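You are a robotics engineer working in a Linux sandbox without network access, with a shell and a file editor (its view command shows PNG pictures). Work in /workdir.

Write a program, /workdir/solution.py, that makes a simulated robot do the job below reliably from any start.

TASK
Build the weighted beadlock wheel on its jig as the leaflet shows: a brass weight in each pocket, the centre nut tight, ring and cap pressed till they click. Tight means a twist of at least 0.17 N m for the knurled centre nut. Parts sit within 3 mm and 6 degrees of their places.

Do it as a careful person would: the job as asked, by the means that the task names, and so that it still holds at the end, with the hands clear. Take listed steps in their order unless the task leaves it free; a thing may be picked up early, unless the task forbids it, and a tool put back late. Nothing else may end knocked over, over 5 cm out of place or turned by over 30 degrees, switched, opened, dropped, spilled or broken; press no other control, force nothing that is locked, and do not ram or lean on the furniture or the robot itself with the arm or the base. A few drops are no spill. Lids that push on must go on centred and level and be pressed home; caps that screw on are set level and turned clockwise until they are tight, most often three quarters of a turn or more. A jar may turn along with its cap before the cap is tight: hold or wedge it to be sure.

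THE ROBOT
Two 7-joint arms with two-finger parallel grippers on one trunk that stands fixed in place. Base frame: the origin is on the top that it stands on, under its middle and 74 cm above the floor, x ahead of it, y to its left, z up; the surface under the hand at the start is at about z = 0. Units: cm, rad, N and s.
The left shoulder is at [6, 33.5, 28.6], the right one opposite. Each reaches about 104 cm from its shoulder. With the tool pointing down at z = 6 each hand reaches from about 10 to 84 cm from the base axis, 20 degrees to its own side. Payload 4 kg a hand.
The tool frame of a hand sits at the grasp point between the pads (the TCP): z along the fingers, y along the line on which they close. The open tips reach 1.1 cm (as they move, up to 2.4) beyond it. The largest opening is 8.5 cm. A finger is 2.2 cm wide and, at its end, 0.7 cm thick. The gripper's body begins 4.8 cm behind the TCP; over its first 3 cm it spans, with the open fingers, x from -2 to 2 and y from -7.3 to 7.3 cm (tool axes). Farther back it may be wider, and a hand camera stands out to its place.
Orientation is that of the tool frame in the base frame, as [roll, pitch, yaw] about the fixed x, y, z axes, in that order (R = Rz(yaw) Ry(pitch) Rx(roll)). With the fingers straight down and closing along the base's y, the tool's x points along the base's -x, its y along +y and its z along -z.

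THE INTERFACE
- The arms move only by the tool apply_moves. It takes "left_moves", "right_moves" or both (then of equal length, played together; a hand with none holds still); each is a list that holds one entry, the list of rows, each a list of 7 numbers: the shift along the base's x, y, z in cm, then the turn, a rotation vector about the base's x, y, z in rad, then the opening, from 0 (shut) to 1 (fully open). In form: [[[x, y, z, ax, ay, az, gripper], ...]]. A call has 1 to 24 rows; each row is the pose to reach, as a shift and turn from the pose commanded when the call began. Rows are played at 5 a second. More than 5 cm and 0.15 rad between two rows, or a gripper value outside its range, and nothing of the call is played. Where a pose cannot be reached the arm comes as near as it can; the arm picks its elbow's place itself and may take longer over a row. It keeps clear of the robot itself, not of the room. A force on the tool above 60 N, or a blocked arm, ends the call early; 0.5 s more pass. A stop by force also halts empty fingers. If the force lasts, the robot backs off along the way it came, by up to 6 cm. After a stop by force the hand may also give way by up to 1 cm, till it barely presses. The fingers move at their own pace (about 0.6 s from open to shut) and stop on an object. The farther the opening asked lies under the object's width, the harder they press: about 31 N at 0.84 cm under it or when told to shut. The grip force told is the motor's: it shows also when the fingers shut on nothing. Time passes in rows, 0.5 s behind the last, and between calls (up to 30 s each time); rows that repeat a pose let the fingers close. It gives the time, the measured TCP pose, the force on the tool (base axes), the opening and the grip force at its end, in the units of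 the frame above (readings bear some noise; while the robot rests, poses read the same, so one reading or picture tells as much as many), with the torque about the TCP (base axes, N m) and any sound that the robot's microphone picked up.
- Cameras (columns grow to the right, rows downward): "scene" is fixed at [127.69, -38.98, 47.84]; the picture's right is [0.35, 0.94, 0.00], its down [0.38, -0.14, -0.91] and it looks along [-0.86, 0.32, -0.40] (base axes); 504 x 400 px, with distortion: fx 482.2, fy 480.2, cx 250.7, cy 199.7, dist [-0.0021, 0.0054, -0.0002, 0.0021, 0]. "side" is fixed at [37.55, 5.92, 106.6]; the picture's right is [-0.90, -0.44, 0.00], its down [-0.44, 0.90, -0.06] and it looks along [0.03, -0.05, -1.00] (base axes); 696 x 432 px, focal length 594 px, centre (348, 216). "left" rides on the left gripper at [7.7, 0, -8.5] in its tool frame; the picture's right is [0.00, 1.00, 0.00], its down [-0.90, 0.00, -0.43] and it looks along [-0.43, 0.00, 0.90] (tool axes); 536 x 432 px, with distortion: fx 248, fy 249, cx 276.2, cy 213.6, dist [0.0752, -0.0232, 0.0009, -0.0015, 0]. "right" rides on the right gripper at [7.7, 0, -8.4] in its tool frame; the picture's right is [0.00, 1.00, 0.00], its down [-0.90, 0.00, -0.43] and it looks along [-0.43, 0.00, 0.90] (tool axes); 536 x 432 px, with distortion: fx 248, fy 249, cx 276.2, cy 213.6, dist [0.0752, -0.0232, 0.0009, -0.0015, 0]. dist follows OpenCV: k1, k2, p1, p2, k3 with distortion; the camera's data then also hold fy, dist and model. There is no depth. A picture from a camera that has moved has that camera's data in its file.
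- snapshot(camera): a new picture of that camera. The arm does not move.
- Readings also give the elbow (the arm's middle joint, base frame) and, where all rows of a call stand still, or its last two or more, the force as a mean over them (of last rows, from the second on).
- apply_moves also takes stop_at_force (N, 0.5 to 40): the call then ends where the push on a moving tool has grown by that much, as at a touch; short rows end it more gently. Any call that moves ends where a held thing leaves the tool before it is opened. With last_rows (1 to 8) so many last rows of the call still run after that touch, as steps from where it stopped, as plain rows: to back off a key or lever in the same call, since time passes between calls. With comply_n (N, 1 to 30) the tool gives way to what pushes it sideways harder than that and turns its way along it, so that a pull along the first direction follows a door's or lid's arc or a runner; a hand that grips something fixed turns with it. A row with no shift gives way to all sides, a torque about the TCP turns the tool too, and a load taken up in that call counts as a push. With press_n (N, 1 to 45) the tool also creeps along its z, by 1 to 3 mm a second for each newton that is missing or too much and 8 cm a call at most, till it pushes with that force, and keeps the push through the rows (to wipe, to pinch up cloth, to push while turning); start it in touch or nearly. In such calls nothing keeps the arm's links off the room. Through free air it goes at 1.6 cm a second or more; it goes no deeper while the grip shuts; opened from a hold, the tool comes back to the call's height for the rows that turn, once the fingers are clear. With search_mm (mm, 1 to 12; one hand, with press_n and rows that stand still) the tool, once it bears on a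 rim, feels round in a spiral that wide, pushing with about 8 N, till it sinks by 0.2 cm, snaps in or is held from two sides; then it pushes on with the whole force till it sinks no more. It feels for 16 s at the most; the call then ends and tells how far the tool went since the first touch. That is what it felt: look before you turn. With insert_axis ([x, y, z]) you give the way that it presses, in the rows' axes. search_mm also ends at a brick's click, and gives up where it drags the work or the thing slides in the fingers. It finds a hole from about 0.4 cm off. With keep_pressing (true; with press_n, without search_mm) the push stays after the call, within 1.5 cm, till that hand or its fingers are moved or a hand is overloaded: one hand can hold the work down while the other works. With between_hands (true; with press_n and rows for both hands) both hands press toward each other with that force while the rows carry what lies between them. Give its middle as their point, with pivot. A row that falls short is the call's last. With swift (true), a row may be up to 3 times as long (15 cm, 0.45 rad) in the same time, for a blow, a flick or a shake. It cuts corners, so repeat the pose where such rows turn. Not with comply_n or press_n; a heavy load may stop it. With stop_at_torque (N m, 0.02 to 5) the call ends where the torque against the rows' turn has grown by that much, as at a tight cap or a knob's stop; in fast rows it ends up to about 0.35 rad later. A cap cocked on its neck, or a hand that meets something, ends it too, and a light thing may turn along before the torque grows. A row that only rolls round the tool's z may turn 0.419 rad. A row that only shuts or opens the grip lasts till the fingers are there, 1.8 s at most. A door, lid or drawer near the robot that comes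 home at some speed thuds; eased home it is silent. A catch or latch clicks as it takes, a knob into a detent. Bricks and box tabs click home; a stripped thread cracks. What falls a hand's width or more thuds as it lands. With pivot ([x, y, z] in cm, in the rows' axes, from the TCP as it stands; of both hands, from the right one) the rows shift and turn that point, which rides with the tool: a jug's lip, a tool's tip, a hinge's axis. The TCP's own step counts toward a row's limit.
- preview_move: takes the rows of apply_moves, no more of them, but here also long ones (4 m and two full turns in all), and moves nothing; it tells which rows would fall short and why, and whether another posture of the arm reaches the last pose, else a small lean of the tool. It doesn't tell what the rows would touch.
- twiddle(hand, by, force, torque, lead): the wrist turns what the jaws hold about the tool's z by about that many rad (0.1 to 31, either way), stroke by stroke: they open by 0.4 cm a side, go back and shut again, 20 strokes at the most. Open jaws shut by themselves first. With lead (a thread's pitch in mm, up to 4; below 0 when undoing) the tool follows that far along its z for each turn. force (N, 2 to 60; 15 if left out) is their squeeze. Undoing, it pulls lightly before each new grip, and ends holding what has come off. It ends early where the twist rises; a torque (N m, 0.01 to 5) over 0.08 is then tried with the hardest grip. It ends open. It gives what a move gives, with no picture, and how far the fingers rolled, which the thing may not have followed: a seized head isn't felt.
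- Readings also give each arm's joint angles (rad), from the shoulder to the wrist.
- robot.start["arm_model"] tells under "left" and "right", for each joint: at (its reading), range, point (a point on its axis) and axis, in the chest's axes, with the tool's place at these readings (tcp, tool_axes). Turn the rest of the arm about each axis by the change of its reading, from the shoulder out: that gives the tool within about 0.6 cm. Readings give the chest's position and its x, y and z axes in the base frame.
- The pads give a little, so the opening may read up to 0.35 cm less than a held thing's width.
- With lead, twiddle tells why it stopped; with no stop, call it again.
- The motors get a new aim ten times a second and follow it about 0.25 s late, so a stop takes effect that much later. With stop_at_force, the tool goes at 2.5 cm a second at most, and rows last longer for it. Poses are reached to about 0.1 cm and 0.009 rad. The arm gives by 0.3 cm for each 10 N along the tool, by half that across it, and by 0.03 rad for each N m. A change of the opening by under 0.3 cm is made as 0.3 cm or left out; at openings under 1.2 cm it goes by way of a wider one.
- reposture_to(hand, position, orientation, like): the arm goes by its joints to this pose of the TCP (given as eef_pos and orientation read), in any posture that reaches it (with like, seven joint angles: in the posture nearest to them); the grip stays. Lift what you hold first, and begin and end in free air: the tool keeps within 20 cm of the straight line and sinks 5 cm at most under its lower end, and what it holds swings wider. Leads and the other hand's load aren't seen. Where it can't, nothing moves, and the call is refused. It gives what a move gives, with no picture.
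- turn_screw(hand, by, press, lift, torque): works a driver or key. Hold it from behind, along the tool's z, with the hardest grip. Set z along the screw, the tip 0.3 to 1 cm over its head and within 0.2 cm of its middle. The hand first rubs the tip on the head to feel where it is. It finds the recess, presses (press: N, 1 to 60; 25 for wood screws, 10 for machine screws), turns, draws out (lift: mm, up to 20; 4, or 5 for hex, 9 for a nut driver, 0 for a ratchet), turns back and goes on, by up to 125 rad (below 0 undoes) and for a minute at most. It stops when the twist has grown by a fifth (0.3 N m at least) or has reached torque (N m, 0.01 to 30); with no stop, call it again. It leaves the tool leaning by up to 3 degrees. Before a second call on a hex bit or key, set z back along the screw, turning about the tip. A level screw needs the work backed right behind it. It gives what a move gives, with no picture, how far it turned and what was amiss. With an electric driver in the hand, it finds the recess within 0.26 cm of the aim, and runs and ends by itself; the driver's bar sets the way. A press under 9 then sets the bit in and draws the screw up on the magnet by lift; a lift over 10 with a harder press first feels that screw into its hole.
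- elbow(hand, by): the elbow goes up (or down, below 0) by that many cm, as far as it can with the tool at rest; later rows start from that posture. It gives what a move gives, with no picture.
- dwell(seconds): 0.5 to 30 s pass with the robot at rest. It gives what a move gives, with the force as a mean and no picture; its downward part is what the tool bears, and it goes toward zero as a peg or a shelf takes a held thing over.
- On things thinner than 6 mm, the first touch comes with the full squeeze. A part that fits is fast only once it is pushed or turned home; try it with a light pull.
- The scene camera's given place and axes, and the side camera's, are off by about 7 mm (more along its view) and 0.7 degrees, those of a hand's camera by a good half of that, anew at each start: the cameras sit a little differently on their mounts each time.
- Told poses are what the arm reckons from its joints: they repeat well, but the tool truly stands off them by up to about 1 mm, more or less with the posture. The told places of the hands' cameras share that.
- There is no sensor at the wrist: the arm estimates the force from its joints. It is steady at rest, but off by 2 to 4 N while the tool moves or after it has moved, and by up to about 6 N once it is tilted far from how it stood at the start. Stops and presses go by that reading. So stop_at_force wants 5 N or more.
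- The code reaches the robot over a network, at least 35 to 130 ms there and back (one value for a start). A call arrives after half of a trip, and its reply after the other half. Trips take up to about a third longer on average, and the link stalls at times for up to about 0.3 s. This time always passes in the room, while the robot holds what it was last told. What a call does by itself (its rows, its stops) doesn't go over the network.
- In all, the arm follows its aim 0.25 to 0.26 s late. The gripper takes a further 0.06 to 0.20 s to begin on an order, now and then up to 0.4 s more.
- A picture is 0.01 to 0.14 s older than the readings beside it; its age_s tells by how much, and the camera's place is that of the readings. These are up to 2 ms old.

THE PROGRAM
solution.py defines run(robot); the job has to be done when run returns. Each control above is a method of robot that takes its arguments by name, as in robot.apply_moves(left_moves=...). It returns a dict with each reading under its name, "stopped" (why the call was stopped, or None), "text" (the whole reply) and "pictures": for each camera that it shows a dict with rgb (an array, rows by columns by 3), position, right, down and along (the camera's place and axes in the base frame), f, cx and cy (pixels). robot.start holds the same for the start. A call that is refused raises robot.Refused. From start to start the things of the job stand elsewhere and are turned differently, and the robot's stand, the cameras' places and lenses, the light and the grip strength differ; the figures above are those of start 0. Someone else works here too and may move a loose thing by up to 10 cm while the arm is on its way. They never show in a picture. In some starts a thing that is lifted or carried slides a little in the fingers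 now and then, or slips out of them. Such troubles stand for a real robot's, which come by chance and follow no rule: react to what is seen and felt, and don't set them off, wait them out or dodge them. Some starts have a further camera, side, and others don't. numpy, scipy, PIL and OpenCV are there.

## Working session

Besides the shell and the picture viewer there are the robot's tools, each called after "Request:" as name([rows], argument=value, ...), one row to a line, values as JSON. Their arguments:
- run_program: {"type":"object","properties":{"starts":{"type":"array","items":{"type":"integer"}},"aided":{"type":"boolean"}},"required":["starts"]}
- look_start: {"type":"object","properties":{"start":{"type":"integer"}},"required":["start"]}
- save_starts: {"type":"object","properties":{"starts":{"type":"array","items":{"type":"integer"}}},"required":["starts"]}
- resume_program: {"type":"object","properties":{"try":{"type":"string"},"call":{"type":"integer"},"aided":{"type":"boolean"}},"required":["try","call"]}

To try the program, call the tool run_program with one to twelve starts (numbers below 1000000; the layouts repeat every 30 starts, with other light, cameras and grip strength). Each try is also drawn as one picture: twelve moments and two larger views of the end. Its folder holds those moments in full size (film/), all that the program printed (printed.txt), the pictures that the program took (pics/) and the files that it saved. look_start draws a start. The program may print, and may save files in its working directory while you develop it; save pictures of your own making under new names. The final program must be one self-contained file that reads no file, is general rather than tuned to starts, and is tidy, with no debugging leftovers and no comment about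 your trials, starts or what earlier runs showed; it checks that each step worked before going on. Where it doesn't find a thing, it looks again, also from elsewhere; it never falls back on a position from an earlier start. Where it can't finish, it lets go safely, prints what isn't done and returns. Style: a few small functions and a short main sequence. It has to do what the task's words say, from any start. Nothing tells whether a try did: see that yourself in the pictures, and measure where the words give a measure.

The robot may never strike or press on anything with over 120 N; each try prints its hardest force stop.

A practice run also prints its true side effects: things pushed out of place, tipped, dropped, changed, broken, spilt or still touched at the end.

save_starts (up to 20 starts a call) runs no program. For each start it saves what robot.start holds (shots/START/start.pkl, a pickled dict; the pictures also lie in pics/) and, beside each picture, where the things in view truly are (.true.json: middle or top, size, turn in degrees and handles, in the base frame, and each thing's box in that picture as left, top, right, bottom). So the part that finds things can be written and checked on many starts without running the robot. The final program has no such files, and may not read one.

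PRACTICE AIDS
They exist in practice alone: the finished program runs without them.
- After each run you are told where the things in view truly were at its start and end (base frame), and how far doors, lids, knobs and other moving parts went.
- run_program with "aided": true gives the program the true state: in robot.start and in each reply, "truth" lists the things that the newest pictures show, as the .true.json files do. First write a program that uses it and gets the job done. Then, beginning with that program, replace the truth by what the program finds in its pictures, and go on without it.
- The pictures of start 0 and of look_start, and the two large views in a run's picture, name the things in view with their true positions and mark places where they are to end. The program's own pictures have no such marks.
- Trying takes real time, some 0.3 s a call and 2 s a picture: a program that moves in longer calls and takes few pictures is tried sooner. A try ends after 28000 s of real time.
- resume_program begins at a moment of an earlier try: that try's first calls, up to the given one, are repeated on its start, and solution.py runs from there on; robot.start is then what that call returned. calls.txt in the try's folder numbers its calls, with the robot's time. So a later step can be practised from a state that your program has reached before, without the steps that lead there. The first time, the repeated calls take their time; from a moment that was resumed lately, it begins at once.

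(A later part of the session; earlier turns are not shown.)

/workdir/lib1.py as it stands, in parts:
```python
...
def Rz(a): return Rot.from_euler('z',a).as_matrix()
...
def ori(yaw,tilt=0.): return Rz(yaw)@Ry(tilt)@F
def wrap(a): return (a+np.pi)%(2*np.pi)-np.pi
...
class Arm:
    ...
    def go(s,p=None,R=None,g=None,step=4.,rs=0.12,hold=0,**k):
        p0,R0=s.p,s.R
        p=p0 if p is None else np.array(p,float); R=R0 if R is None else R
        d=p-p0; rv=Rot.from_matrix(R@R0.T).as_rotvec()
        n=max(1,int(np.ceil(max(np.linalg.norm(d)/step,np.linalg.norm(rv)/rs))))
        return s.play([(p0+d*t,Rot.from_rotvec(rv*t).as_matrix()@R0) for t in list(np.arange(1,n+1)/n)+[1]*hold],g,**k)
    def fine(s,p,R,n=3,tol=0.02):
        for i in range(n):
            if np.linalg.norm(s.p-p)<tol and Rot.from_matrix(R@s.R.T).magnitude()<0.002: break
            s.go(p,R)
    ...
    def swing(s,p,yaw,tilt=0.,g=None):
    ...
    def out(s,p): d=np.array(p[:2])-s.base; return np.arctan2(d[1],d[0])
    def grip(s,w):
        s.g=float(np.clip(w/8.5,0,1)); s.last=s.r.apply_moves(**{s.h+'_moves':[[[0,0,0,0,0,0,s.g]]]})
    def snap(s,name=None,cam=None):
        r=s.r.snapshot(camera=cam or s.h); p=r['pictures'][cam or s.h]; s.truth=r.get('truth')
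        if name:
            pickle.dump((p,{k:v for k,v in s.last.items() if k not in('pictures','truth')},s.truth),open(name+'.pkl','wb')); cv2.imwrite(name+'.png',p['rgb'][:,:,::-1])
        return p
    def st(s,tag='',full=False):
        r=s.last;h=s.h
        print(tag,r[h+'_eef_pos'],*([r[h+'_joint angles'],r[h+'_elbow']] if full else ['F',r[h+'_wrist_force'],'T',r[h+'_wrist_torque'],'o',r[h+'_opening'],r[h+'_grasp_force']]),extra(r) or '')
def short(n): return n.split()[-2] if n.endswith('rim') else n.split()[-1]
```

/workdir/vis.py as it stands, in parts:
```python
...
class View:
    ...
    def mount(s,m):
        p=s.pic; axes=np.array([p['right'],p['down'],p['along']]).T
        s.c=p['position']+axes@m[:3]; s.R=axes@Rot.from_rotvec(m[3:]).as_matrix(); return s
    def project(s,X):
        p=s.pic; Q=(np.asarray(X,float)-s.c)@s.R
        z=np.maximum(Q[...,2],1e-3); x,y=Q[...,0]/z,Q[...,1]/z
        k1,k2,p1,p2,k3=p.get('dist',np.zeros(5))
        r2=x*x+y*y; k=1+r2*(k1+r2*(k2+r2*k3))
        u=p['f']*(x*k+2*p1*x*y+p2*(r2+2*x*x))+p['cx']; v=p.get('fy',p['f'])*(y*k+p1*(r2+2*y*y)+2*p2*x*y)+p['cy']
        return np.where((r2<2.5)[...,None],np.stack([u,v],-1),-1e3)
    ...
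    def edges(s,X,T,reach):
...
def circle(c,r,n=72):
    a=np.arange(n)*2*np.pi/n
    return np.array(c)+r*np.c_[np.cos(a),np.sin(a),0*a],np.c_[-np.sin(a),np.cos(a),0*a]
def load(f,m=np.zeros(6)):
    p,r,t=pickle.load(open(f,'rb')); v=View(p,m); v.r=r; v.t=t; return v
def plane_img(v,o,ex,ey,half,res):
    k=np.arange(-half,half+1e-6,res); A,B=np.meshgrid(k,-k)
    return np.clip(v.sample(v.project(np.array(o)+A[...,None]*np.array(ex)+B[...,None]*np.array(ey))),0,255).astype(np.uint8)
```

View /workdir/pics/m.png

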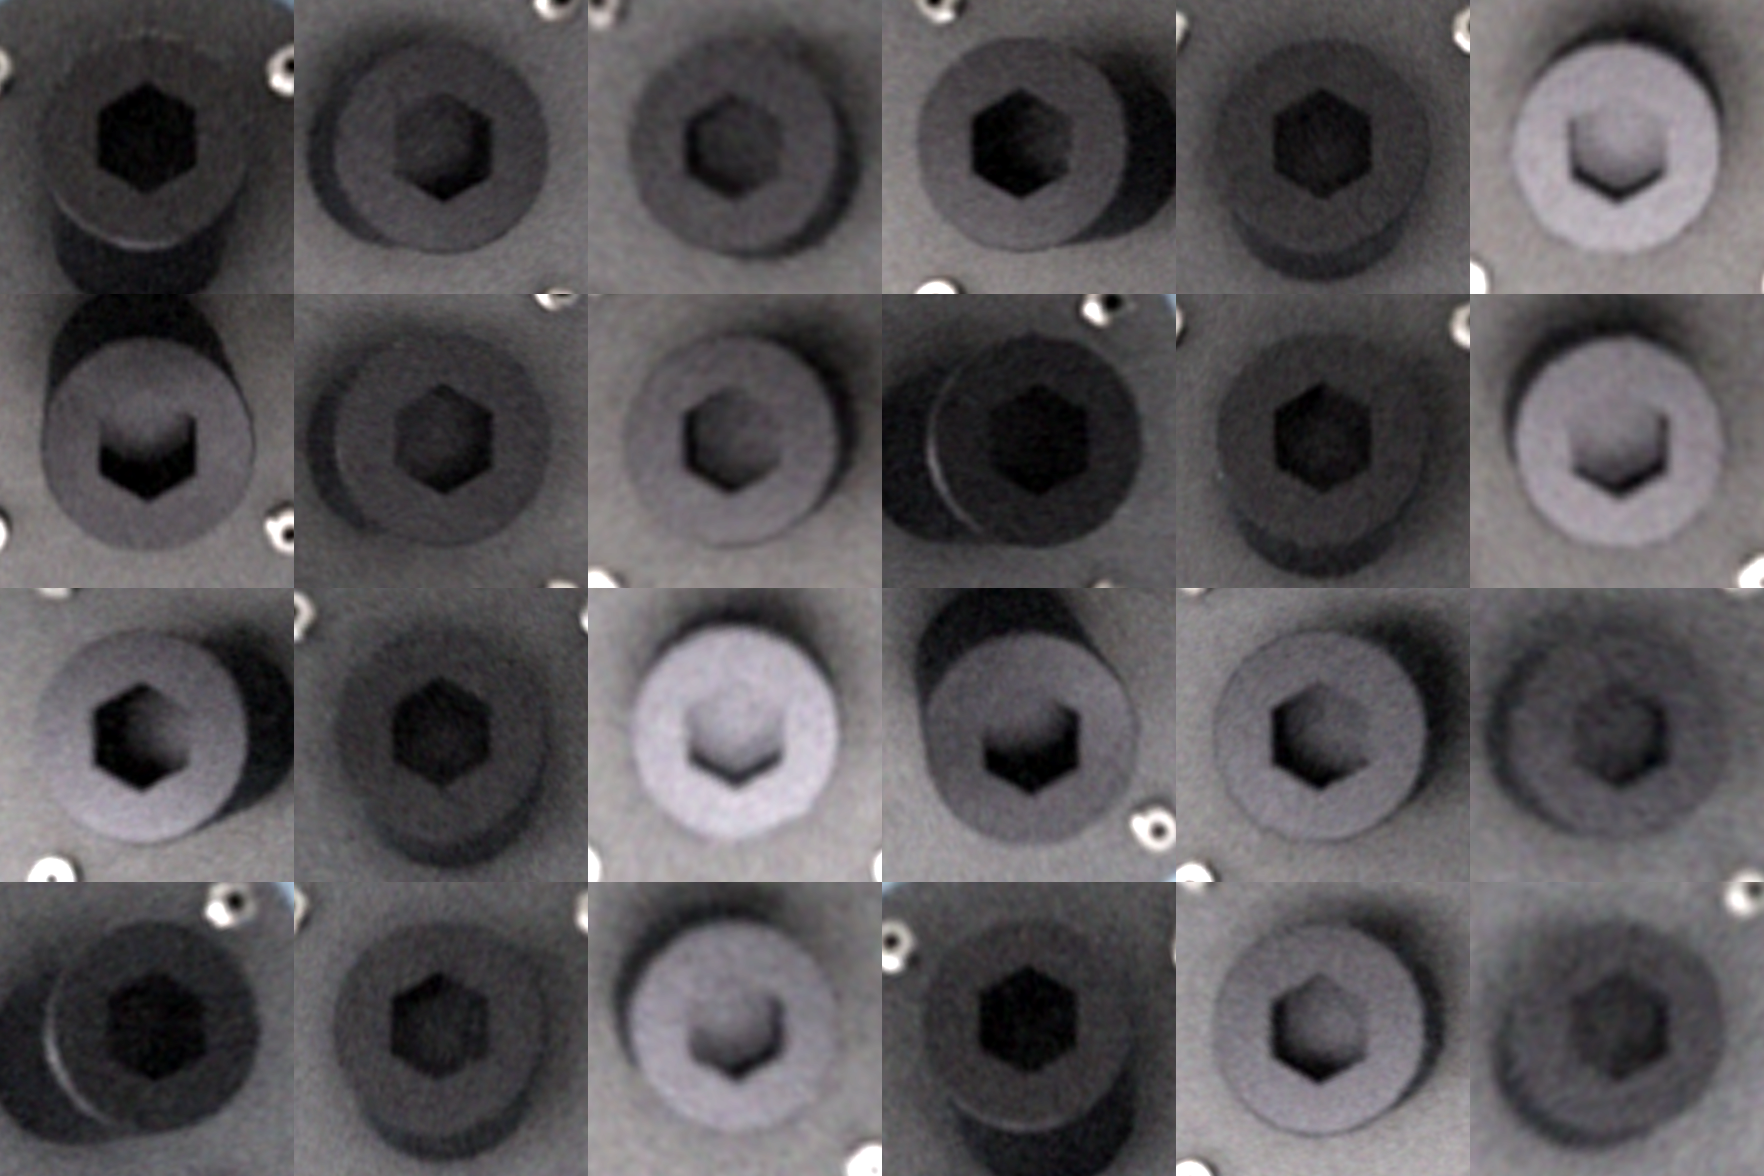

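```bash
cd /workdir; sed -i "s/p,r,t=pickle.load(open(f,'rb')); v=View/p,r,t=(*pickle.load(open(f,'rb')),None)[:3]; v=View/" vis.py; rm pics/m.png; python3 t_geo.py
```

```text
hub_side [41.99, -23.96, 39.95]
fing_8.5 [42.06, -23.95, 36.05]
fing_4 [42.06, -23.94, 36.04]
fing_0 [42.06, -23.95, 36.04]
```

View /workdir/pics/m.png

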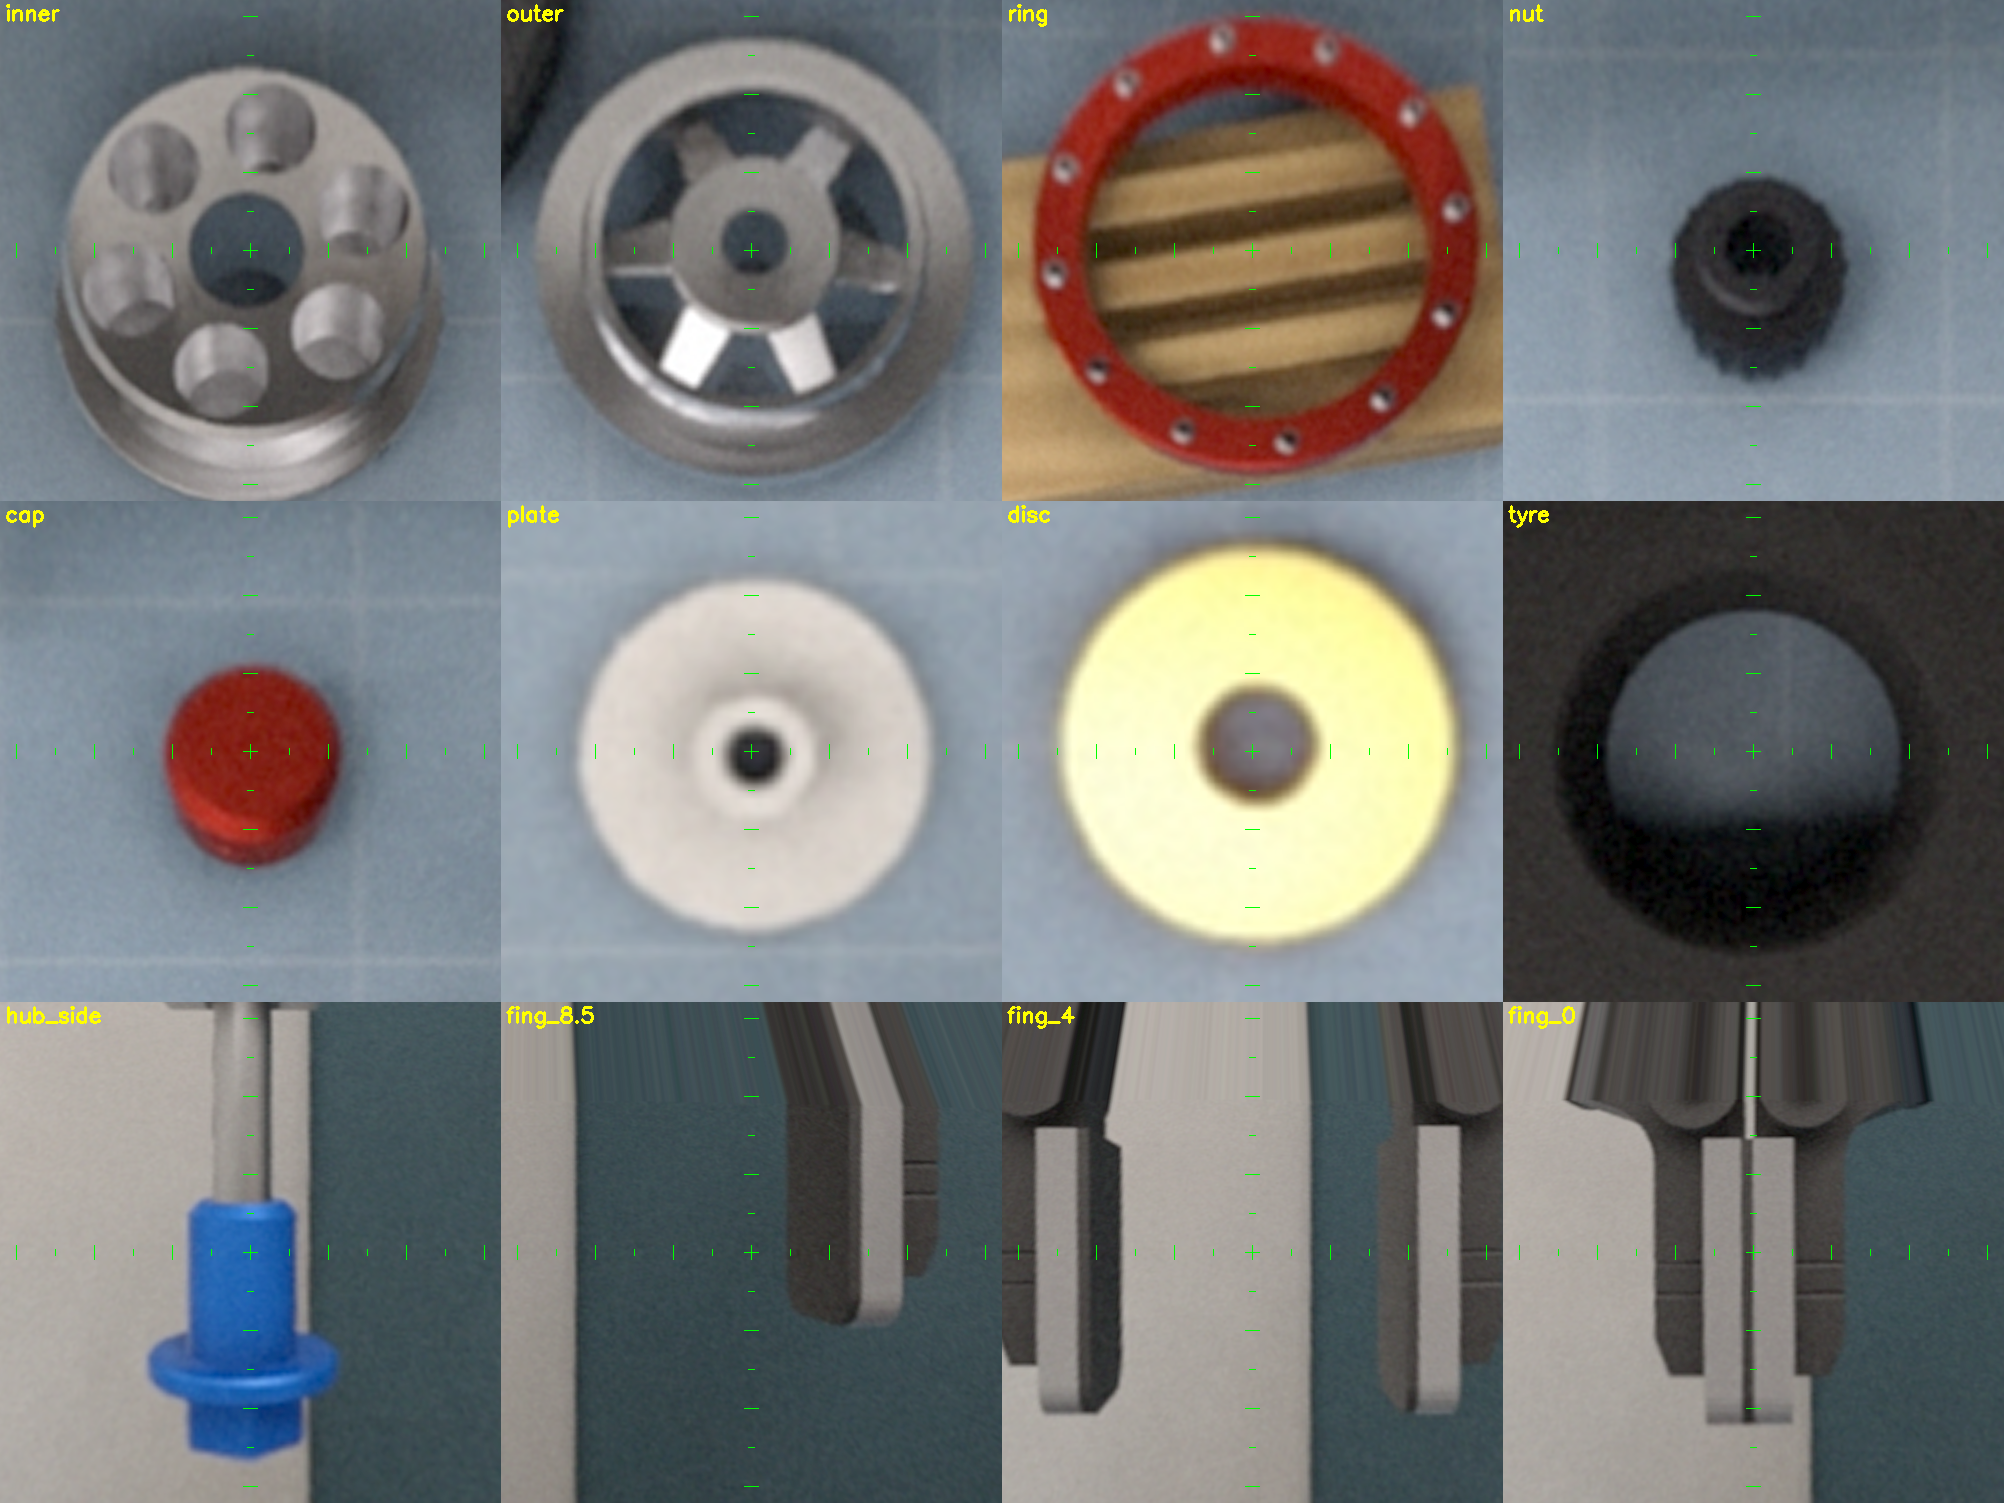

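```bash
cd /workdir
cat > ex7.py <<'E'
import sys
def ext(w): return np.sqrt(32.66-(w/2-0.6)**2)-3.3
def calib(A,J):
    V=[]
    for dy in (-2.4,-0.8,0.8,2.4):
        y=A.out(J)+dy
        for off in ([0,0,11],[-6,5*np.sign(dy),15]):
            A.swing(J+Rz(y)@np.array(off,float),y); V.append(View(A.snap(f'cal{len(V)}')))
    x=np.array([0,0,0,0,0,0,J[0],J[1]])
    for reach in (16,10,6,3,2):
        obs=[]
        for v in V:
            v.mount(x[:6]); X,T=circle([x[6],x[7],.8],4.8,120)
            e,n,b=v.edges(X,T,reach)
            rad=np.c_[T[:,1],-T[:,0],T[:,2]]; far=((v.c-X)*rad).sum(1)<0
            ok=(b>20)&far
            obs.append((ok,e[ok],n[ok]))
        def res(x):
            X,T=circle([x[6],x[7],.8],4.8,120)
            return np.concatenate([((v.mount(x[:6]).project(X[ok])-e)*n).sum(1) for v,(ok,e,n) in zip(V,obs)]+[x[:3]/0.4*.3,x[3:6]/0.007*.3])
        x=least_squares(res,x,loss='soft_l1',f_scale=0.3,x_scale=[1,1,1,.05,.05,.05,1,1]).x
    print('cal',x,np.median(np.abs(res(x))))
    return x[:6],np.array([x[6],x[7],0])
def things(A):
    A.snap(cam='side'); T={}
    for t in A.truth: T.setdefault(short(t['name']),[]).append(t)
    return T
def report(A,n,J):
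    for t in things(A).get(n,[]):
        if np.hypot(*(np.array(t['centre'])-J)[:2])<8: print('   =>',n,np.round(np.array(t['centre'])-J,2),t['yaw'],t['tilt'],t['foot_top_z'])
def pick(A,n,c,yaw,w,tip,more=1.4):
    z=tip+ext(w); p=np.array([c[0],c[1],z])
    A.swing([c[0],c[1],16],yaw,g=(w+more)/8.5); A.go(p+[0,0,3.5],ori(yaw)); A.snap(n+'_hover'); A.go(p,ori(yaw),step=1); A.fine(p,ori(yaw)); A.grip(0); A.st(n+' grip'); A.snap(n+'_grip')
    off=A.R.T@(np.array([c[0],c[1],0])-A.p); off[1]=0
    A.go([c[0],c[1],17]); A.st(n+' lift')
    return z
def down(A,p,yaw,zs,tag,f=6,step=0.15):
    for z in zs:
        ok=A.go([p[0],p[1],z],ori(yaw),step=step,stop_at_force=f); A.st(f'{tag} {z:.2f}')
        if not ok: return False
    return True
def over(A,p,yaw,z,n):
    A.swing([p[0],p[1],17],yaw); A.go([p[0],p[1],z],ori(yaw)); A.fine(np.array([p[0],p[1],z]),ori(yaw),tol=0.04); A.snap(n+'_over')
def leave(A,w,n,J):
    A.grip(w); A.go([A.p[0],A.p[1],16]); A.snap(n+'_done'); report(A,n,J)
E
cat > ex7a.py <<'E'
def run(robot):
    sys.stdout=open('log.txt','w',buffering=1)
    L=Arm(robot,'left'); A=Arm(robot,'right')
    np.set_printoptions(precision=3,suppress=True)
    L.swing([25,52,35],L.out([25,52])); A.last=L.last
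    m,J=calib(A,np.array([31.4,-5.4,0]))
    T={}
    for t in robot.start['truth']: T.setdefault(short(t['name']),[]).append(t)
    A.swing([38,-20,12],0.5,g=0)
    for w in (0,4,6):
        A.grip(w); A.go([38,-20,3]); A.go([38,-20,1],step=0.06,stop_at_force=5); A.st(f'table {w} {ext(w):.2f}'); A.go([38,-20,5])
    A.go([38,-20,16])
    t=T['hub'][0]; y=0.9; z=pick(A,'hub',t['centre'],y,1.4,1.3)
    y2=y+wrap((0-np.radians(t['yaw']))*6)/6
    over(A,J,y2,z+3.4,'hub'); down(A,J,y2,[z+2.7,z+2.1],'hub'); leave(A,3,'hub',J)
    t=T['disc'][0]; y=0.2; z=pick(A,'disc',t['centre'],y,5,0.15)
    over(A,J,y,z+10.4,'disc'); down(A,J,y,[z+5.8],'disc',step=0.5); down(A,J,y,[z+4.8,z+3.2],'disc'); leave(A,6,'disc',J)
    t=T['inner'][0]; y=1.3; z=pick(A,'inner',t['centre'],y,4.8,0.7)
    over(A,J,y,z+10.4,'inner'); down(A,J,y,[z+5.8],'inner',step=0.5); down(A,J,y,[z+4.8,z+3.9],'inner'); leave(A,6,'inner',J)
    A.go(J+Rz(y)@[-7.7,0,12]); A.snap('inner_top')
    print(J,m)
E
cat vis.py lib1.py ex7.py ex7a.py > solution.py
```

```text
(no output)
```

Request:
run_program(starts=[5], aided=true)

```text
start 5: the program ran to its end; ended at 121 s after 101 calls; force stops 0; side effects: none; picture: runs/011_start5/film.png
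truly, at the start (base frame, cm): hex hub middle [44.0, -2.9, 3.9], turned 5.0 degrees; brass disc middle [38.3, -8.6, 0.4], turned 85.0 degrees; inner rim middle [17.2, 14.6, 0.9], turned -58.0 degrees; trail tyre middle [41.4, 26.2, 1.9], turned -86.0 degrees; retaining plate middle [45.8, 4.0, 0.6], turned -123.0 degrees; spoked outer rim middle [18.7, -7.4, 0.6], turned 109.0 degrees; brass weight middle [33.9, 2.6, 1.1], turned 25.0 degrees; brass weight middle [16.3, 21.0, 1.1], turned 128.0 degrees; brass weight middle [46.6, 10.2, 1.1], turned 27.0 degrees; brass weight middle [30.0, -7.2, 1.9], turned -10.0 degrees; brass weight middle [29.0, -14.1, 1.1], turned -64.0 degrees; brass weight middle [49.7, 15.6, 1.1], turned -11.0 degrees; beadlock ring middle [38.0, -30.4, 2.5], turned -86.0 degrees; knurled centre nut middle [44.7, -8.9, 0.8], turned 133.0 degrees; hub cap middle [19.1, -14.8, 0.6], turned -83.0 degrees; leaflet middle [63.7, -2.3, 13.3], turned -92.0 degrees
truly, at the end (base frame, cm): hex hub middle [31.9, -4.3, 6.3], turned -6.0 degrees; brass disc middle [30.9, -4.8, 4.1], turned 87.0 degrees; inner rim middle [15.9, -14.4, 1.5], turned -139.0 degrees; trail tyre middle [41.4, 26.2, 1.9], turned -86.0 degrees; retaining plate middle [45.8, 4.0, 0.6], turned -123.0 degrees; spoked outer rim middle [18.7, -7.3, 0.6], turned 108.0 degrees; brass weight middle [33.9, 2.6, 1.1], turned 25.0 degrees; brass weight middle [16.3, 21.0, 1.1], turned 128.0 degrees; brass weight middle [46.6, 10.2, 1.1], turned 27.0 degrees; brass weight middle [30.0, -7.2, 1.9], turned -10.0 degrees; brass weight middle [29.0, -14.1, 1.1], turned -64.0 degrees; brass weight middle [49.7, 15.6, 1.1], turned -11.0 degrees; beadlock ring middle [38.1, -30.4, 2.5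], turned -86.0 degrees; knurled centre nut middle [44.7, -8.9, 0.8], turned 133.0 degrees; hub cap middle [19.1, -14.8, 0.6], turned -83.0 degrees; ring rest middle [37.8, -26.2, 1.1], turned -86.0 degrees
```

```bash
cd /workdir; sed -e "s/'left_mean force[^']*', //; s/'right_mean force[^']*'//" $(ls -d runs/* | tail -1)/log.txt
```

```text
cal [ 0.364  0.104  0.453 -0.013  0.007  0.003 30.563 -5.055] 0.147554887543765
table 0 2.38 [37.97, -20.06, 3.8] F [-0.9, 2.0, 0.9] T [-0.12, -0.02, -0.06] o 0.0 23.0 ["stopped in row 4 (right hand): the force on the tool changed by as much as was asked; the commanded pose now lies on the row's line, as far along as the tool got"]
table 4 2.24 [38.0, -19.98, 3.63] F [-1.4, 0.5, 0.7] T [-0.12, -0.16, 0.06] o 4.03 0.0 ["stopped in row 5 (right hand): the force on the tool changed by as much as was asked; the commanded pose now lies on the row's line, as far along as the tool got"]
table 6 1.89 [37.99, -20.04, 3.23] F [-0.7, 0.9, 2.3] T [-0.38, -0.13, 0.06] o 6.03 1.0 ["stopped in row 5 (right hand): the force on the tool changed by as much as was asked; the commanded pose now lies on the row's line, as far along as the tool got"]
hub grip [43.98, -2.96, 3.77] F [-0.2, 0.2, -0.6] T [-0.08, -0.03, 0.12] o 1.39 33.3 []
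hub lift [43.99, -2.91, 17.01] F [-0.8, 0.3, -1.4] T [-0.11, -0.22, -0.04] o 1.39 32.8 
hub 6.41 [30.5, -5.03, 6.68] F [-1.5, -0.9, 0.2] T [0.04, -0.12, 0.09] o 1.39 32.5 ["stopped in row 5 (right hand): the force on the tool changed by as much as was asked; the commanded pose now lies on the row's line, as far along as the tool got"]
   => hub [-0.06  0.06  6.8 ] 0.0 0 [2.9, 10.7]
disc grip [38.22, -8.65, 2.21] F [-0.6, 0.6, 0.3] T [-0.13, 0.03, 0.07] o 4.96 32.5 []
disc lift [38.27, -8.62, 16.99] F [-0.5, -0.3, -1.3] T [0.02, -0.01, 0.02] o 4.96 32.6 
disc 8.04 [30.57, -5.06, 8.05] F [-1.2, 1.0, -2.1] T [-0.18, -0.1, 0.08] o 4.96 32.3 
disc 7.04 [30.58, -5.07, 7.0] F [-0.4, 1.4, -1.4] T [-0.16, -0.07, 0.06] o 4.96 32.6 
disc 5.44 [30.55, -5.05, 6.17] F [-1.3, 0.7, -0.4] T [-0.14, -0.12, 0.12] o 4.96 32.4 ["stopped in row 9 (right hand): the force on the tool changed by as much as was asked; the commanded pose now lies on the row's line, as far along as the tool got"]
   => disc [0.14 0.06 4.3 ] 85.0 9 [3.5, 5.1]
inner grip [17.23, 14.59, 2.9] F [-0.5, -1.4, -1.9] T [0.15, -0.1, -0.08] o 4.67 32.8 []
inner lift [17.12, 14.62, 17.01] F [-0.6, 0.4, -1.5] T [-0.1, -0.05, -0.01] o 4.67 32.7 
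inner 8.62 [30.35, -5.25, 9.07] F [-0.8, -2.2, 0.4] T [0.19, -0.15, 0.11] o 4.67 32.5 ["stopped in row 10 (right hand): the force on the tool changed by as much as was asked; the commanded pose now lies on the row's line, as far along as the tool got"]
inner 7.62 [30.39, -5.28, 9.05] F [-0.7, -2.3, 0.8] T [0.21, -0.12, 0.11] o 4.67 32.2 ["stopped in row 4 (right hand): the force on the tool changed by as much as was asked; the commanded pose now lies on the row's line, as far along as the tool got"]
[30.563 -5.055  0.   ] [ 0.364  0.104  0.453 -0.013  0.007  0.003]
```

```bash
cd /workdir; cat > t1.py <<'E'
from vis import *
m=np.array([ 0.364,0.104,0.453,-0.013,0.007,0.003]); d='runs/011_start5/'
def g(im): return np.clip((im[:,:,::-1]/255.)**0.65*255,0,255).astype(np.uint8)
ims=[g(plane_img(load(d+f'cal{i}.pkl',m),[30.563,-5.055,z],[0,-1,0],[1,0,0],h,h/160))[:320,:320] for i,z,h in ((0,3,2.),(2,3,2.),(4,3,2),(5,.8,5.5))]
def c(n): 
    im=cv2.resize(g(load(d+n+'.pkl').pic['rgb'])[150:350,176:376],(320,320),interpolation=cv2.INTER_CUBIC); cv2.putText(im,n,(5,20),0,0.6,(0,255,255),2); return im
ims+=[c(n) for n in 'hub_hover hub_grip hub_over hub_done disc_grip disc_over inner_grip inner_over'.split()]
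cv2.imwrite('pics/m.png',np.vstack([np.hstack(ims[i:i+4]) for i in (0,4,8)]))
E
python3 t1.py
```

```text
(no output)
```

View /workdir/pics/m.png

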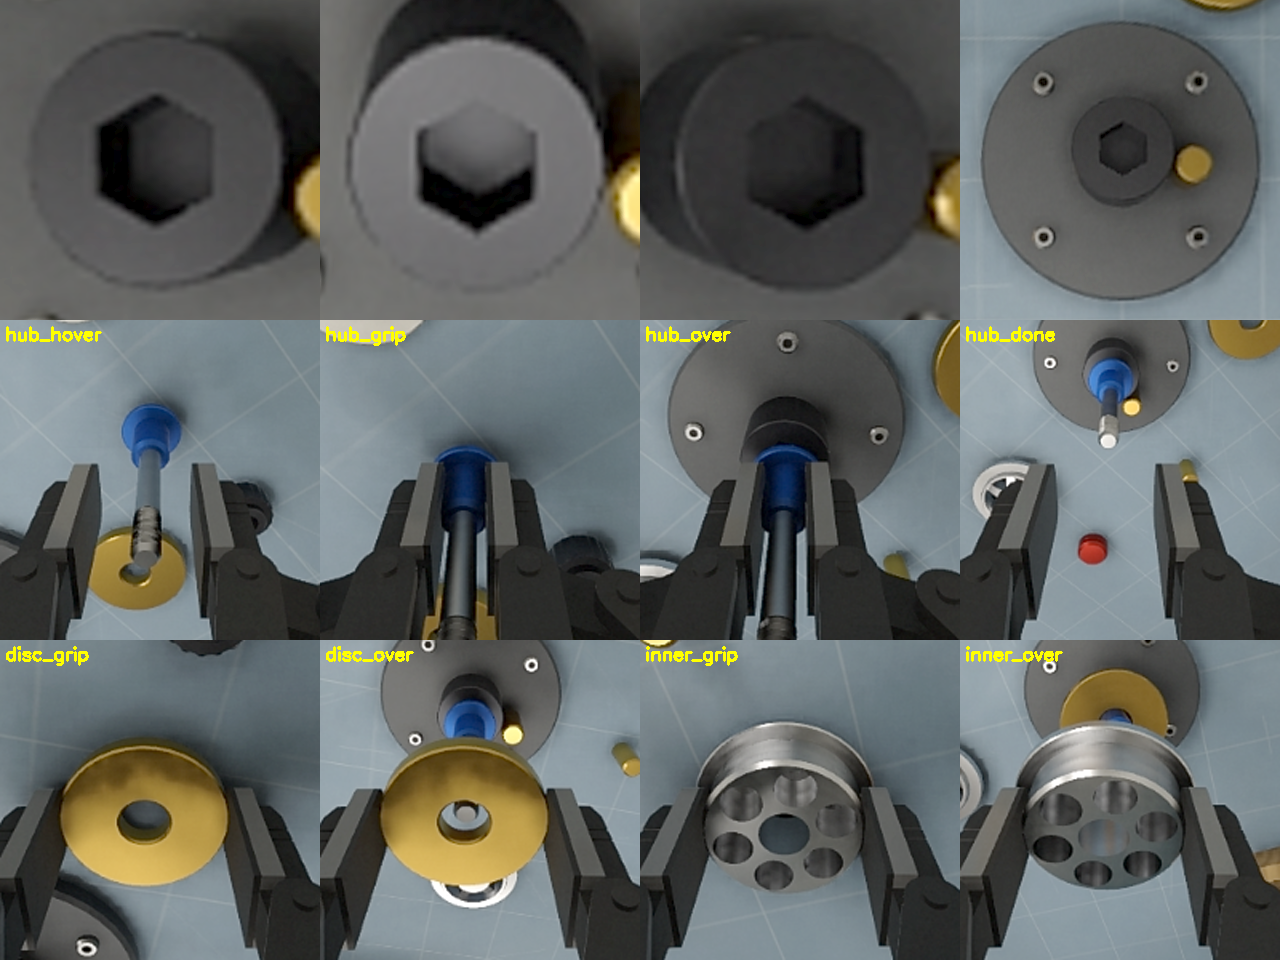

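```bash
cd /workdir
cat >> lib1.py <<'E'
_extra=extra
def extra(r): return [l[:150].replace('the force on the tool changed by as much as was asked; the commanded pose now lies on the row','F') for l in _extra(r) if 'mean force' not in l]
E
cat > ex7a.py <<'E'
def run(robot):
    sys.stdout=open('log.txt','w',buffering=1)
    L=Arm(robot,'left'); A=Arm(robot,'right')
    np.set_printoptions(precision=3,suppress=True)
    m=np.array([ 0.364,0.104,0.453,-0.013,0.007,0.003]); J=np.array([30.563,-5.055,0])
    T=things(A)
    A.swing([30,-22,12],0.5,g=0)
    for w in (0,4,6):
        A.grip(w); A.go([30,-22,3]); A.go([30,-22,1],step=0.06,stop_at_force=5); A.st(f'table {w} {ext(w):.2f}'); A.go([30,-22,5])
    A.go([30,-22,16])
    c=np.array([30,-7.2,0]); u=(c-J)/np.linalg.norm(c-J); y=np.arctan2(u[1],u[0])+np.pi
    z=pick(A,'w0',c+u*0.55,y,1.1,1.4,1.0); A.swing([30,-22,16],y); down(A,[30,-22],y,[z],'set',step=2); down(A,[30,-22],y,[z-1],'set'); leave(A,3,'weight',J)
    t=T['hub'][0]; y=0.9; z=pick(A,'hub',t['centre'],y,1.4,1.3)
    y2=y+wrap((np.pi/6-np.radians(t['yaw']))*6)/6
    over(A,J,y2,z+3.4,'hub'); down(A,J,y2,[z+2.7,z+2.0],'hub'); leave(A,3,'hub',J)
    t=T['disc'][0]; y=0.2; z=pick(A,'disc',t['centre'],y,5,0.15)
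    over(A,J,y,z+10.4,'disc'); down(A,J,y,[z+5.8],'disc',step=0.5); down(A,J,y,[z+4.8,z+3.0],'disc'); leave(A,6,'disc',J)
    t=T['inner'][0]; y=1.3; z=pick(A,'inner',t['centre'],y,4.7,0.7)
    over(A,J,y,z+10.4,'inner'); down(A,J,y,[z+5.8],'inner',step=0.5); down(A,J,y,[z+4.8,z+3.7],'inner'); leave(A,6,'inner',J)
    A.go(J+Rz(y)@[-7.7,0,12]); A.snap('inner_top')
E
cat vis.py lib1.py ex7.py ex7a.py > solution.py; sed -n 16,20p runs/011_start5/calls.txt
```

```text
16 31.6 s apply_moves
17 31.6 s snapshot
18 32.8 s apply_moves
19 32.9 s snapshot
20 38.3 s apply_moves
```

Request:
resume_program(try="runs/011_start5", call=18, aided=true)

```text
start 5: the program ran to its end; ended at 156 s after 102 calls; force stops 0; side effects: none; picture: runs/012_start5/film.png
truly, at the start (base frame, cm): hex hub middle [44.0, -2.9, 3.9], turned 5.0 degrees; brass disc middle [38.3, -8.6, 0.4], turned 85.0 degrees; inner rim middle [17.2, 14.6, 0.9], turned -58.0 degrees; trail tyre middle [41.4, 26.2, 1.9], turned -86.0 degrees; retaining plate middle [45.8, 4.0, 0.6], turned -123.0 degrees; spoked outer rim middle [18.7, -7.4, 0.6], turned 109.0 degrees; brass weight middle [33.9, 2.6, 1.1], turned 25.0 degrees; brass weight middle [16.3, 21.0, 1.1], turned 128.0 degrees; brass weight middle [46.6, 10.2, 1.1], turned 27.0 degrees; brass weight middle [30.0, -7.2, 1.9], turned -10.0 degrees; brass weight middle [29.0, -14.1, 1.1], turned -64.0 degrees; brass weight middle [49.7, 15.6, 1.1], turned -11.0 degrees; beadlock ring middle [38.0, -30.4, 2.5], turned -86.0 degrees; knurled centre nut middle [44.7, -8.9, 0.8], turned 133.0 degrees; hub cap middle [19.1, -14.8, 0.6], turned -83.0 degrees; leaflet middle [63.7, -2.3, 13.3], turned -92.0 degrees
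truly, at the end (base frame, cm): hex hub middle [30.5, -5.0, 6.1], turned 30.0 degrees; brass disc middle [30.5, -5.0, 3.7], turned 85.0 degrees; inner rim middle [30.5, -5.0, 4.9], turned -58.0 degrees; trail tyre middle [41.4, 26.2, 1.9], turned -86.0 degrees; retaining plate middle [45.8, 4.0, 0.6], turned -123.0 degrees; spoked outer rim middle [18.7, -7.4, 0.6], turned 109.0 degrees; brass weight middle [33.9, 2.6, 1.1], turned 25.0 degrees; brass weight middle [16.3, 21.0, 1.1], turned 128.0 degrees; brass weight middle [46.6, 10.2, 1.1], turned 27.0 degrees; brass weight middle [30.1, -21.5, 1.1], turned -10.0 degrees; brass weight middle [29.0, -14.1, 1.1], turned -64.0 degrees; brass weight middle [49.7, 15.6, 1.1], turned -11.0 degrees; beadlock ring middle [38.0, -30.4, 2.5], turned -86.0 degrees; knurled centre nut middle [44.7, -8.9, 0.8], turned 133.0 degrees; hub cap middle [19.1, -14.8, 0.6], turned -83.0 degrees; ring rest middle [37.8, -26.2, 1.1], turned -86.0 degrees
```

```bash
cd /workdir; cat $(ls -d runs/* | tail -1)/log.txt
```

```text
table 0 2.38 [30.05, -22.03, 2.39] F [-0.7, -0.6, -0.1] T [0.1, 0.0, 0.01] o 0.0 25.9 ["stopped in row 14 (right hand): F's line, as far along as "]
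table 4 2.24 [30.0, -21.97, 2.28] F [-1.3, 0.9, -0.7] T [-0.09, -0.15, 0.02] o 4.0 0.1 ["stopped in row 14 (right hand): F's line, as far along as "]
table 6 1.89 [30.0, -22.06, 1.9] F [-0.4, 0.1, -1.1] T [-0.14, -0.08, 0.03] o 6.0 0.0 ["stopped in row 23 (right hand): F's line, as far along as "]
w0 grip [29.8, -7.73, 3.87] F [0.5, -0.7, 0.9] T [0.11, 0.04, 0.07] o 1.07 33.1 
w0 lift [29.83, -7.76, 16.95] F [-0.9, -0.7, -1.9] T [0.02, -0.18, 0.03] o 1.07 32.7 
set 3.81 [30.02, -22.04, 3.79] F [-0.7, -1.1, -0.5] T [0.06, -0.08, 0.03] o 1.07 33.4 
set 2.81 [29.99, -22.08, 3.08] F [0.3, -0.2, 0.9] T [0.06, 0.05, 0.08] o 1.07 33.1 ["stopped in row 7 (right hand): F's line, as far along as t"]
hub grip [43.98, -2.87, 3.71] F [0.0, -0.8, 0.7] T [-0.05, 0.01, 0.1] o 1.39 32.9 
hub lift [43.96, -2.96, 17.04] F [-1.3, 1.3, -2.4] T [-0.37, -0.17, 0.12] o 1.39 33.0 
hub 6.41 [30.58, -5.03, 6.53] F [-1.6, 1.4, 0.4] T [0.02, 0.08, 0.05] o 1.39 33.0 
hub 5.71 [30.54, -5.04, 5.92] F [-1.3, 0.3, -0.3] T [0.14, -0.06, 0.08] o 1.39 32.6 ["stopped in row 6 (right hand): F's line, as far along as t"]
   => hub [-0.06  0.05  6.1 ] 30.0 0 [2.2, 10.0]
disc grip [38.31, -8.56, 2.19] F [-0.7, 0.5, -0.8] T [-0.11, -0.06, 0.04] o 4.96 32.9 
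disc lift [38.34, -8.67, 17.03] F [-1.9, 0.2, -2.3] T [-0.12, -0.28, -0.08] o 4.96 32.5 
disc 8.04 [30.49, -5.09, 8.03] F [0.5, 0.0, -0.5] T [-0.02, 0.12, 0.14] o 4.96 32.9 
disc 7.04 [30.6, -5.04, 7.04] F [-0.9, -0.8, -2.1] T [0.08, -0.07, 0.12] o 4.96 33.0 
disc 5.24 [30.55, -5.07, 5.45] F [-0.2, -0.2, 0.4] T [-0.12, 0.08, 0.16] o 4.96 33.2 ["stopped in row 13 (right hand): F's line, as far along as "]
   => disc [-0.06  0.05  3.7 ] 85.0 0 [3.3, 4.0]
inner grip [17.12, 14.62, 2.88] F [-0.1, -0.1, 0.5] T [-0.12, -0.01, 0.05] o 4.67 32.9 
inner lift [17.25, 14.57, 17.03] F [-0.2, -0.2, -0.2] T [-0.12, -0.04, 0.16] o 4.67 32.6 
inner 8.64 [30.55, -5.04, 8.59] F [-1.2, 1.0, -0.5] T [-0.22, -0.08, -0.05] o 4.67 33.2 
inner 7.64 [30.59, -5.08, 7.69] F [0.2, -0.2, -0.6] T [0.09, 0.18, 0.0] o 4.67 32.4 
inner 6.54 [30.52, -5.02, 6.87] F [0.1, -1.6, -1.3] T [0.15, 0.05, 0.17] o 4.67 32.5 ["stopped in row 8 (right hand): F's line, as far along as t"]
   => inner [-0.06  0.05  4.9 ] -58.0 0 [4.0, 5.8]
```

```bash
cd /workdir
cat > ex7a.py <<'E'
def run(robot):
    sys.stdout=open('log.txt','w',buffering=1)
    L=Arm(robot,'left'); A=Arm(robot,'right')
    np.set_printoptions(precision=3,suppress=True)
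    m=np.array([ 0.364,0.104,0.453,-0.013,0.007,0.003]); J=np.array([30.563,-5.055,0])
    W=[[33.9,2.6],[16.3,21],[46.6,10.2],[30.1,-21.5],[29,-14.1],[49.7,15.6]]
    for i,c in enumerate(W):
        a=np.radians(-58+60*i); p=J+1.56*np.array([np.cos(a),np.sin(a),0])
        y=a if abs(wrap(a-A.out(J)))<np.pi/2 else a+np.pi
        z=pick(A,f'w{i}',c,A.out(c),1.1,1.4,1.2)
        over(A,p,y,z+6.6,f'w{i}'); down(A,p,y,[z+5.25],f'w{i}'); A.grip(1.7); A.go([A.p[0],A.p[1],16]); A.snap(f'w{i}_done')
    report(A,'weight',J)
    y=0.9; z=pick(A,'plate',[45.8,4],y,4.6,0.06)
    over(A,J,y,z+10.4,'plate'); down(A,J,y,[z+9,z+6.2],'plate'); leave(A,6,'plate',J)
    c=np.array([41.4,26.2,0]); y=A.out(c)+np.pi/2; off=ori(y)@[0,-3.9,0]
    z=pick(A,'tyre',c+off,y,2.9,2.75,1.0)
    report(A,'tyre',c)
    y=A.out(J)+np.pi/2; off=ori(y)@[0,-3.9,0]
    A.go([A.p[0],A.p[1],19]); A.swing(J+off+[0,0,19],y); A.fine(J+off+[0,0,z+10.5],ori(y)); A.snap('tyre_over'); report(A,'tyre',J)
    down(A,J+off,y,[z+7.2],'tyre',step=0.5); down(A,J+off,y,[z+5.5,z+4],'tyre');  leave(A,3.6,'tyre',J)
    y=0.3; z=pick(A,'outer',[18.7,-7.4],y,5.7,0.2)
    over(A,J,y,z+10.4,'outer'); down(A,J,y,[z+9,z+7.2],'outer'); leave(A,6.6,'outer',J)
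    y=np.radians(-86)+np.pi/2; z=pick(A,'ring',[38,-30.4],y,5.7,2.27)
    over(A,J,y,z-2.2+10.4,'ring'); down(A,J,y,[z-2.2+9.3,z-2.2+8.0],'ring'); report(A,'ring',J)
    A.go(press_n=20,hold=5); A.st('ring press'); report(A,'ring',J)
E
cat vis.py lib1.py ex7.py ex7a.py > solution.py; tail -1 runs/012_start5/calls.txt
```

```text
120 155.8 s snapshot
```

Request:
resume_program(try="runs/012_start5", call=120, aided=true)

```text
start 5: the program ran to its end; ended at 373 s after 210 calls; force stops 0; side effects: outer half is still touched; lock ring is still touched; picture: runs/013_start5/film.png
truly, at the start (base frame, cm): hex hub middle [44.0, -2.9, 3.9], turned 5.0 degrees; brass disc middle [38.3, -8.6, 0.4], turned 85.0 degrees; inner rim middle [17.2, 14.6, 0.9], turned -58.0 degrees; trail tyre middle [41.4, 26.2, 1.9], turned -86.0 degrees; retaining plate middle [45.8, 4.0, 0.6], turned -123.0 degrees; spoked outer rim middle [18.7, -7.4, 0.6], turned 109.0 degrees; brass weight middle [33.9, 2.6, 1.1], turned 25.0 degrees; brass weight middle [16.3, 21.0, 1.1], turned 128.0 degrees; brass weight middle [46.6, 10.2, 1.1], turned 27.0 degrees; brass weight middle [30.0, -7.2, 1.9], turned -10.0 degrees; brass weight middle [29.0, -14.1, 1.1], turned -64.0 degrees; brass weight middle [49.7, 15.6, 1.1], turned -11.0 degrees; beadlock ring middle [38.0, -30.4, 2.5], turned -86.0 degrees; knurled centre nut middle [44.7, -8.9, 0.8], turned 133.0 degrees; hub cap middle [19.1, -14.8, 0.6], turned -83.0 degrees; leaflet middle [63.7, -2.3, 13.3], turned -92.0 degrees
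truly, at the end (base frame, cm): hex hub middle [30.5, -5.0, 6.1], turned 30.0 degrees; brass disc middle [30.6, -5.0, 3.6], turned 86.0 degrees; inner rim middle [30.5, -5.1, 4.9], turned -55.0 degrees; trail tyre middle [30.5, -5.1, 6.3], turned -97.0 degrees; retaining plate middle [46.5, 3.5, 0.6], turned -117.0 degrees; spoked outer rim middle [30.6, -5.0, 8.4], turned 107.0 degrees; brass weight middle [31.5, -6.3, 5.5], turned 92.0 degrees; brass weight middle [32.1, -4.9, 5.5], turned 62.0 degrees; brass weight middle [31.2, -3.7, 5.5], turned 53.0 degrees; brass weight middle [29.7, -3.8, 5.5], turned 92.0 degrees; brass weight middle [29.0, -5.2, 5.5], turned -96.0 degrees; brass weight middle [29.9, -6.5, 5.5], turned 6.0 degrees; beadlock ring middle [30.6, -5.0, 9.0], turned -86.0 degrees; knurled centre nut middle [44.7, -8.9, 0.8], turned 133.0 degrees; hub cap middle [19.1, -14.8, 0.6], turned -83.0 degrees; weight block middle [29.2, 11.0, 0.6], turned -90.0 degrees
```

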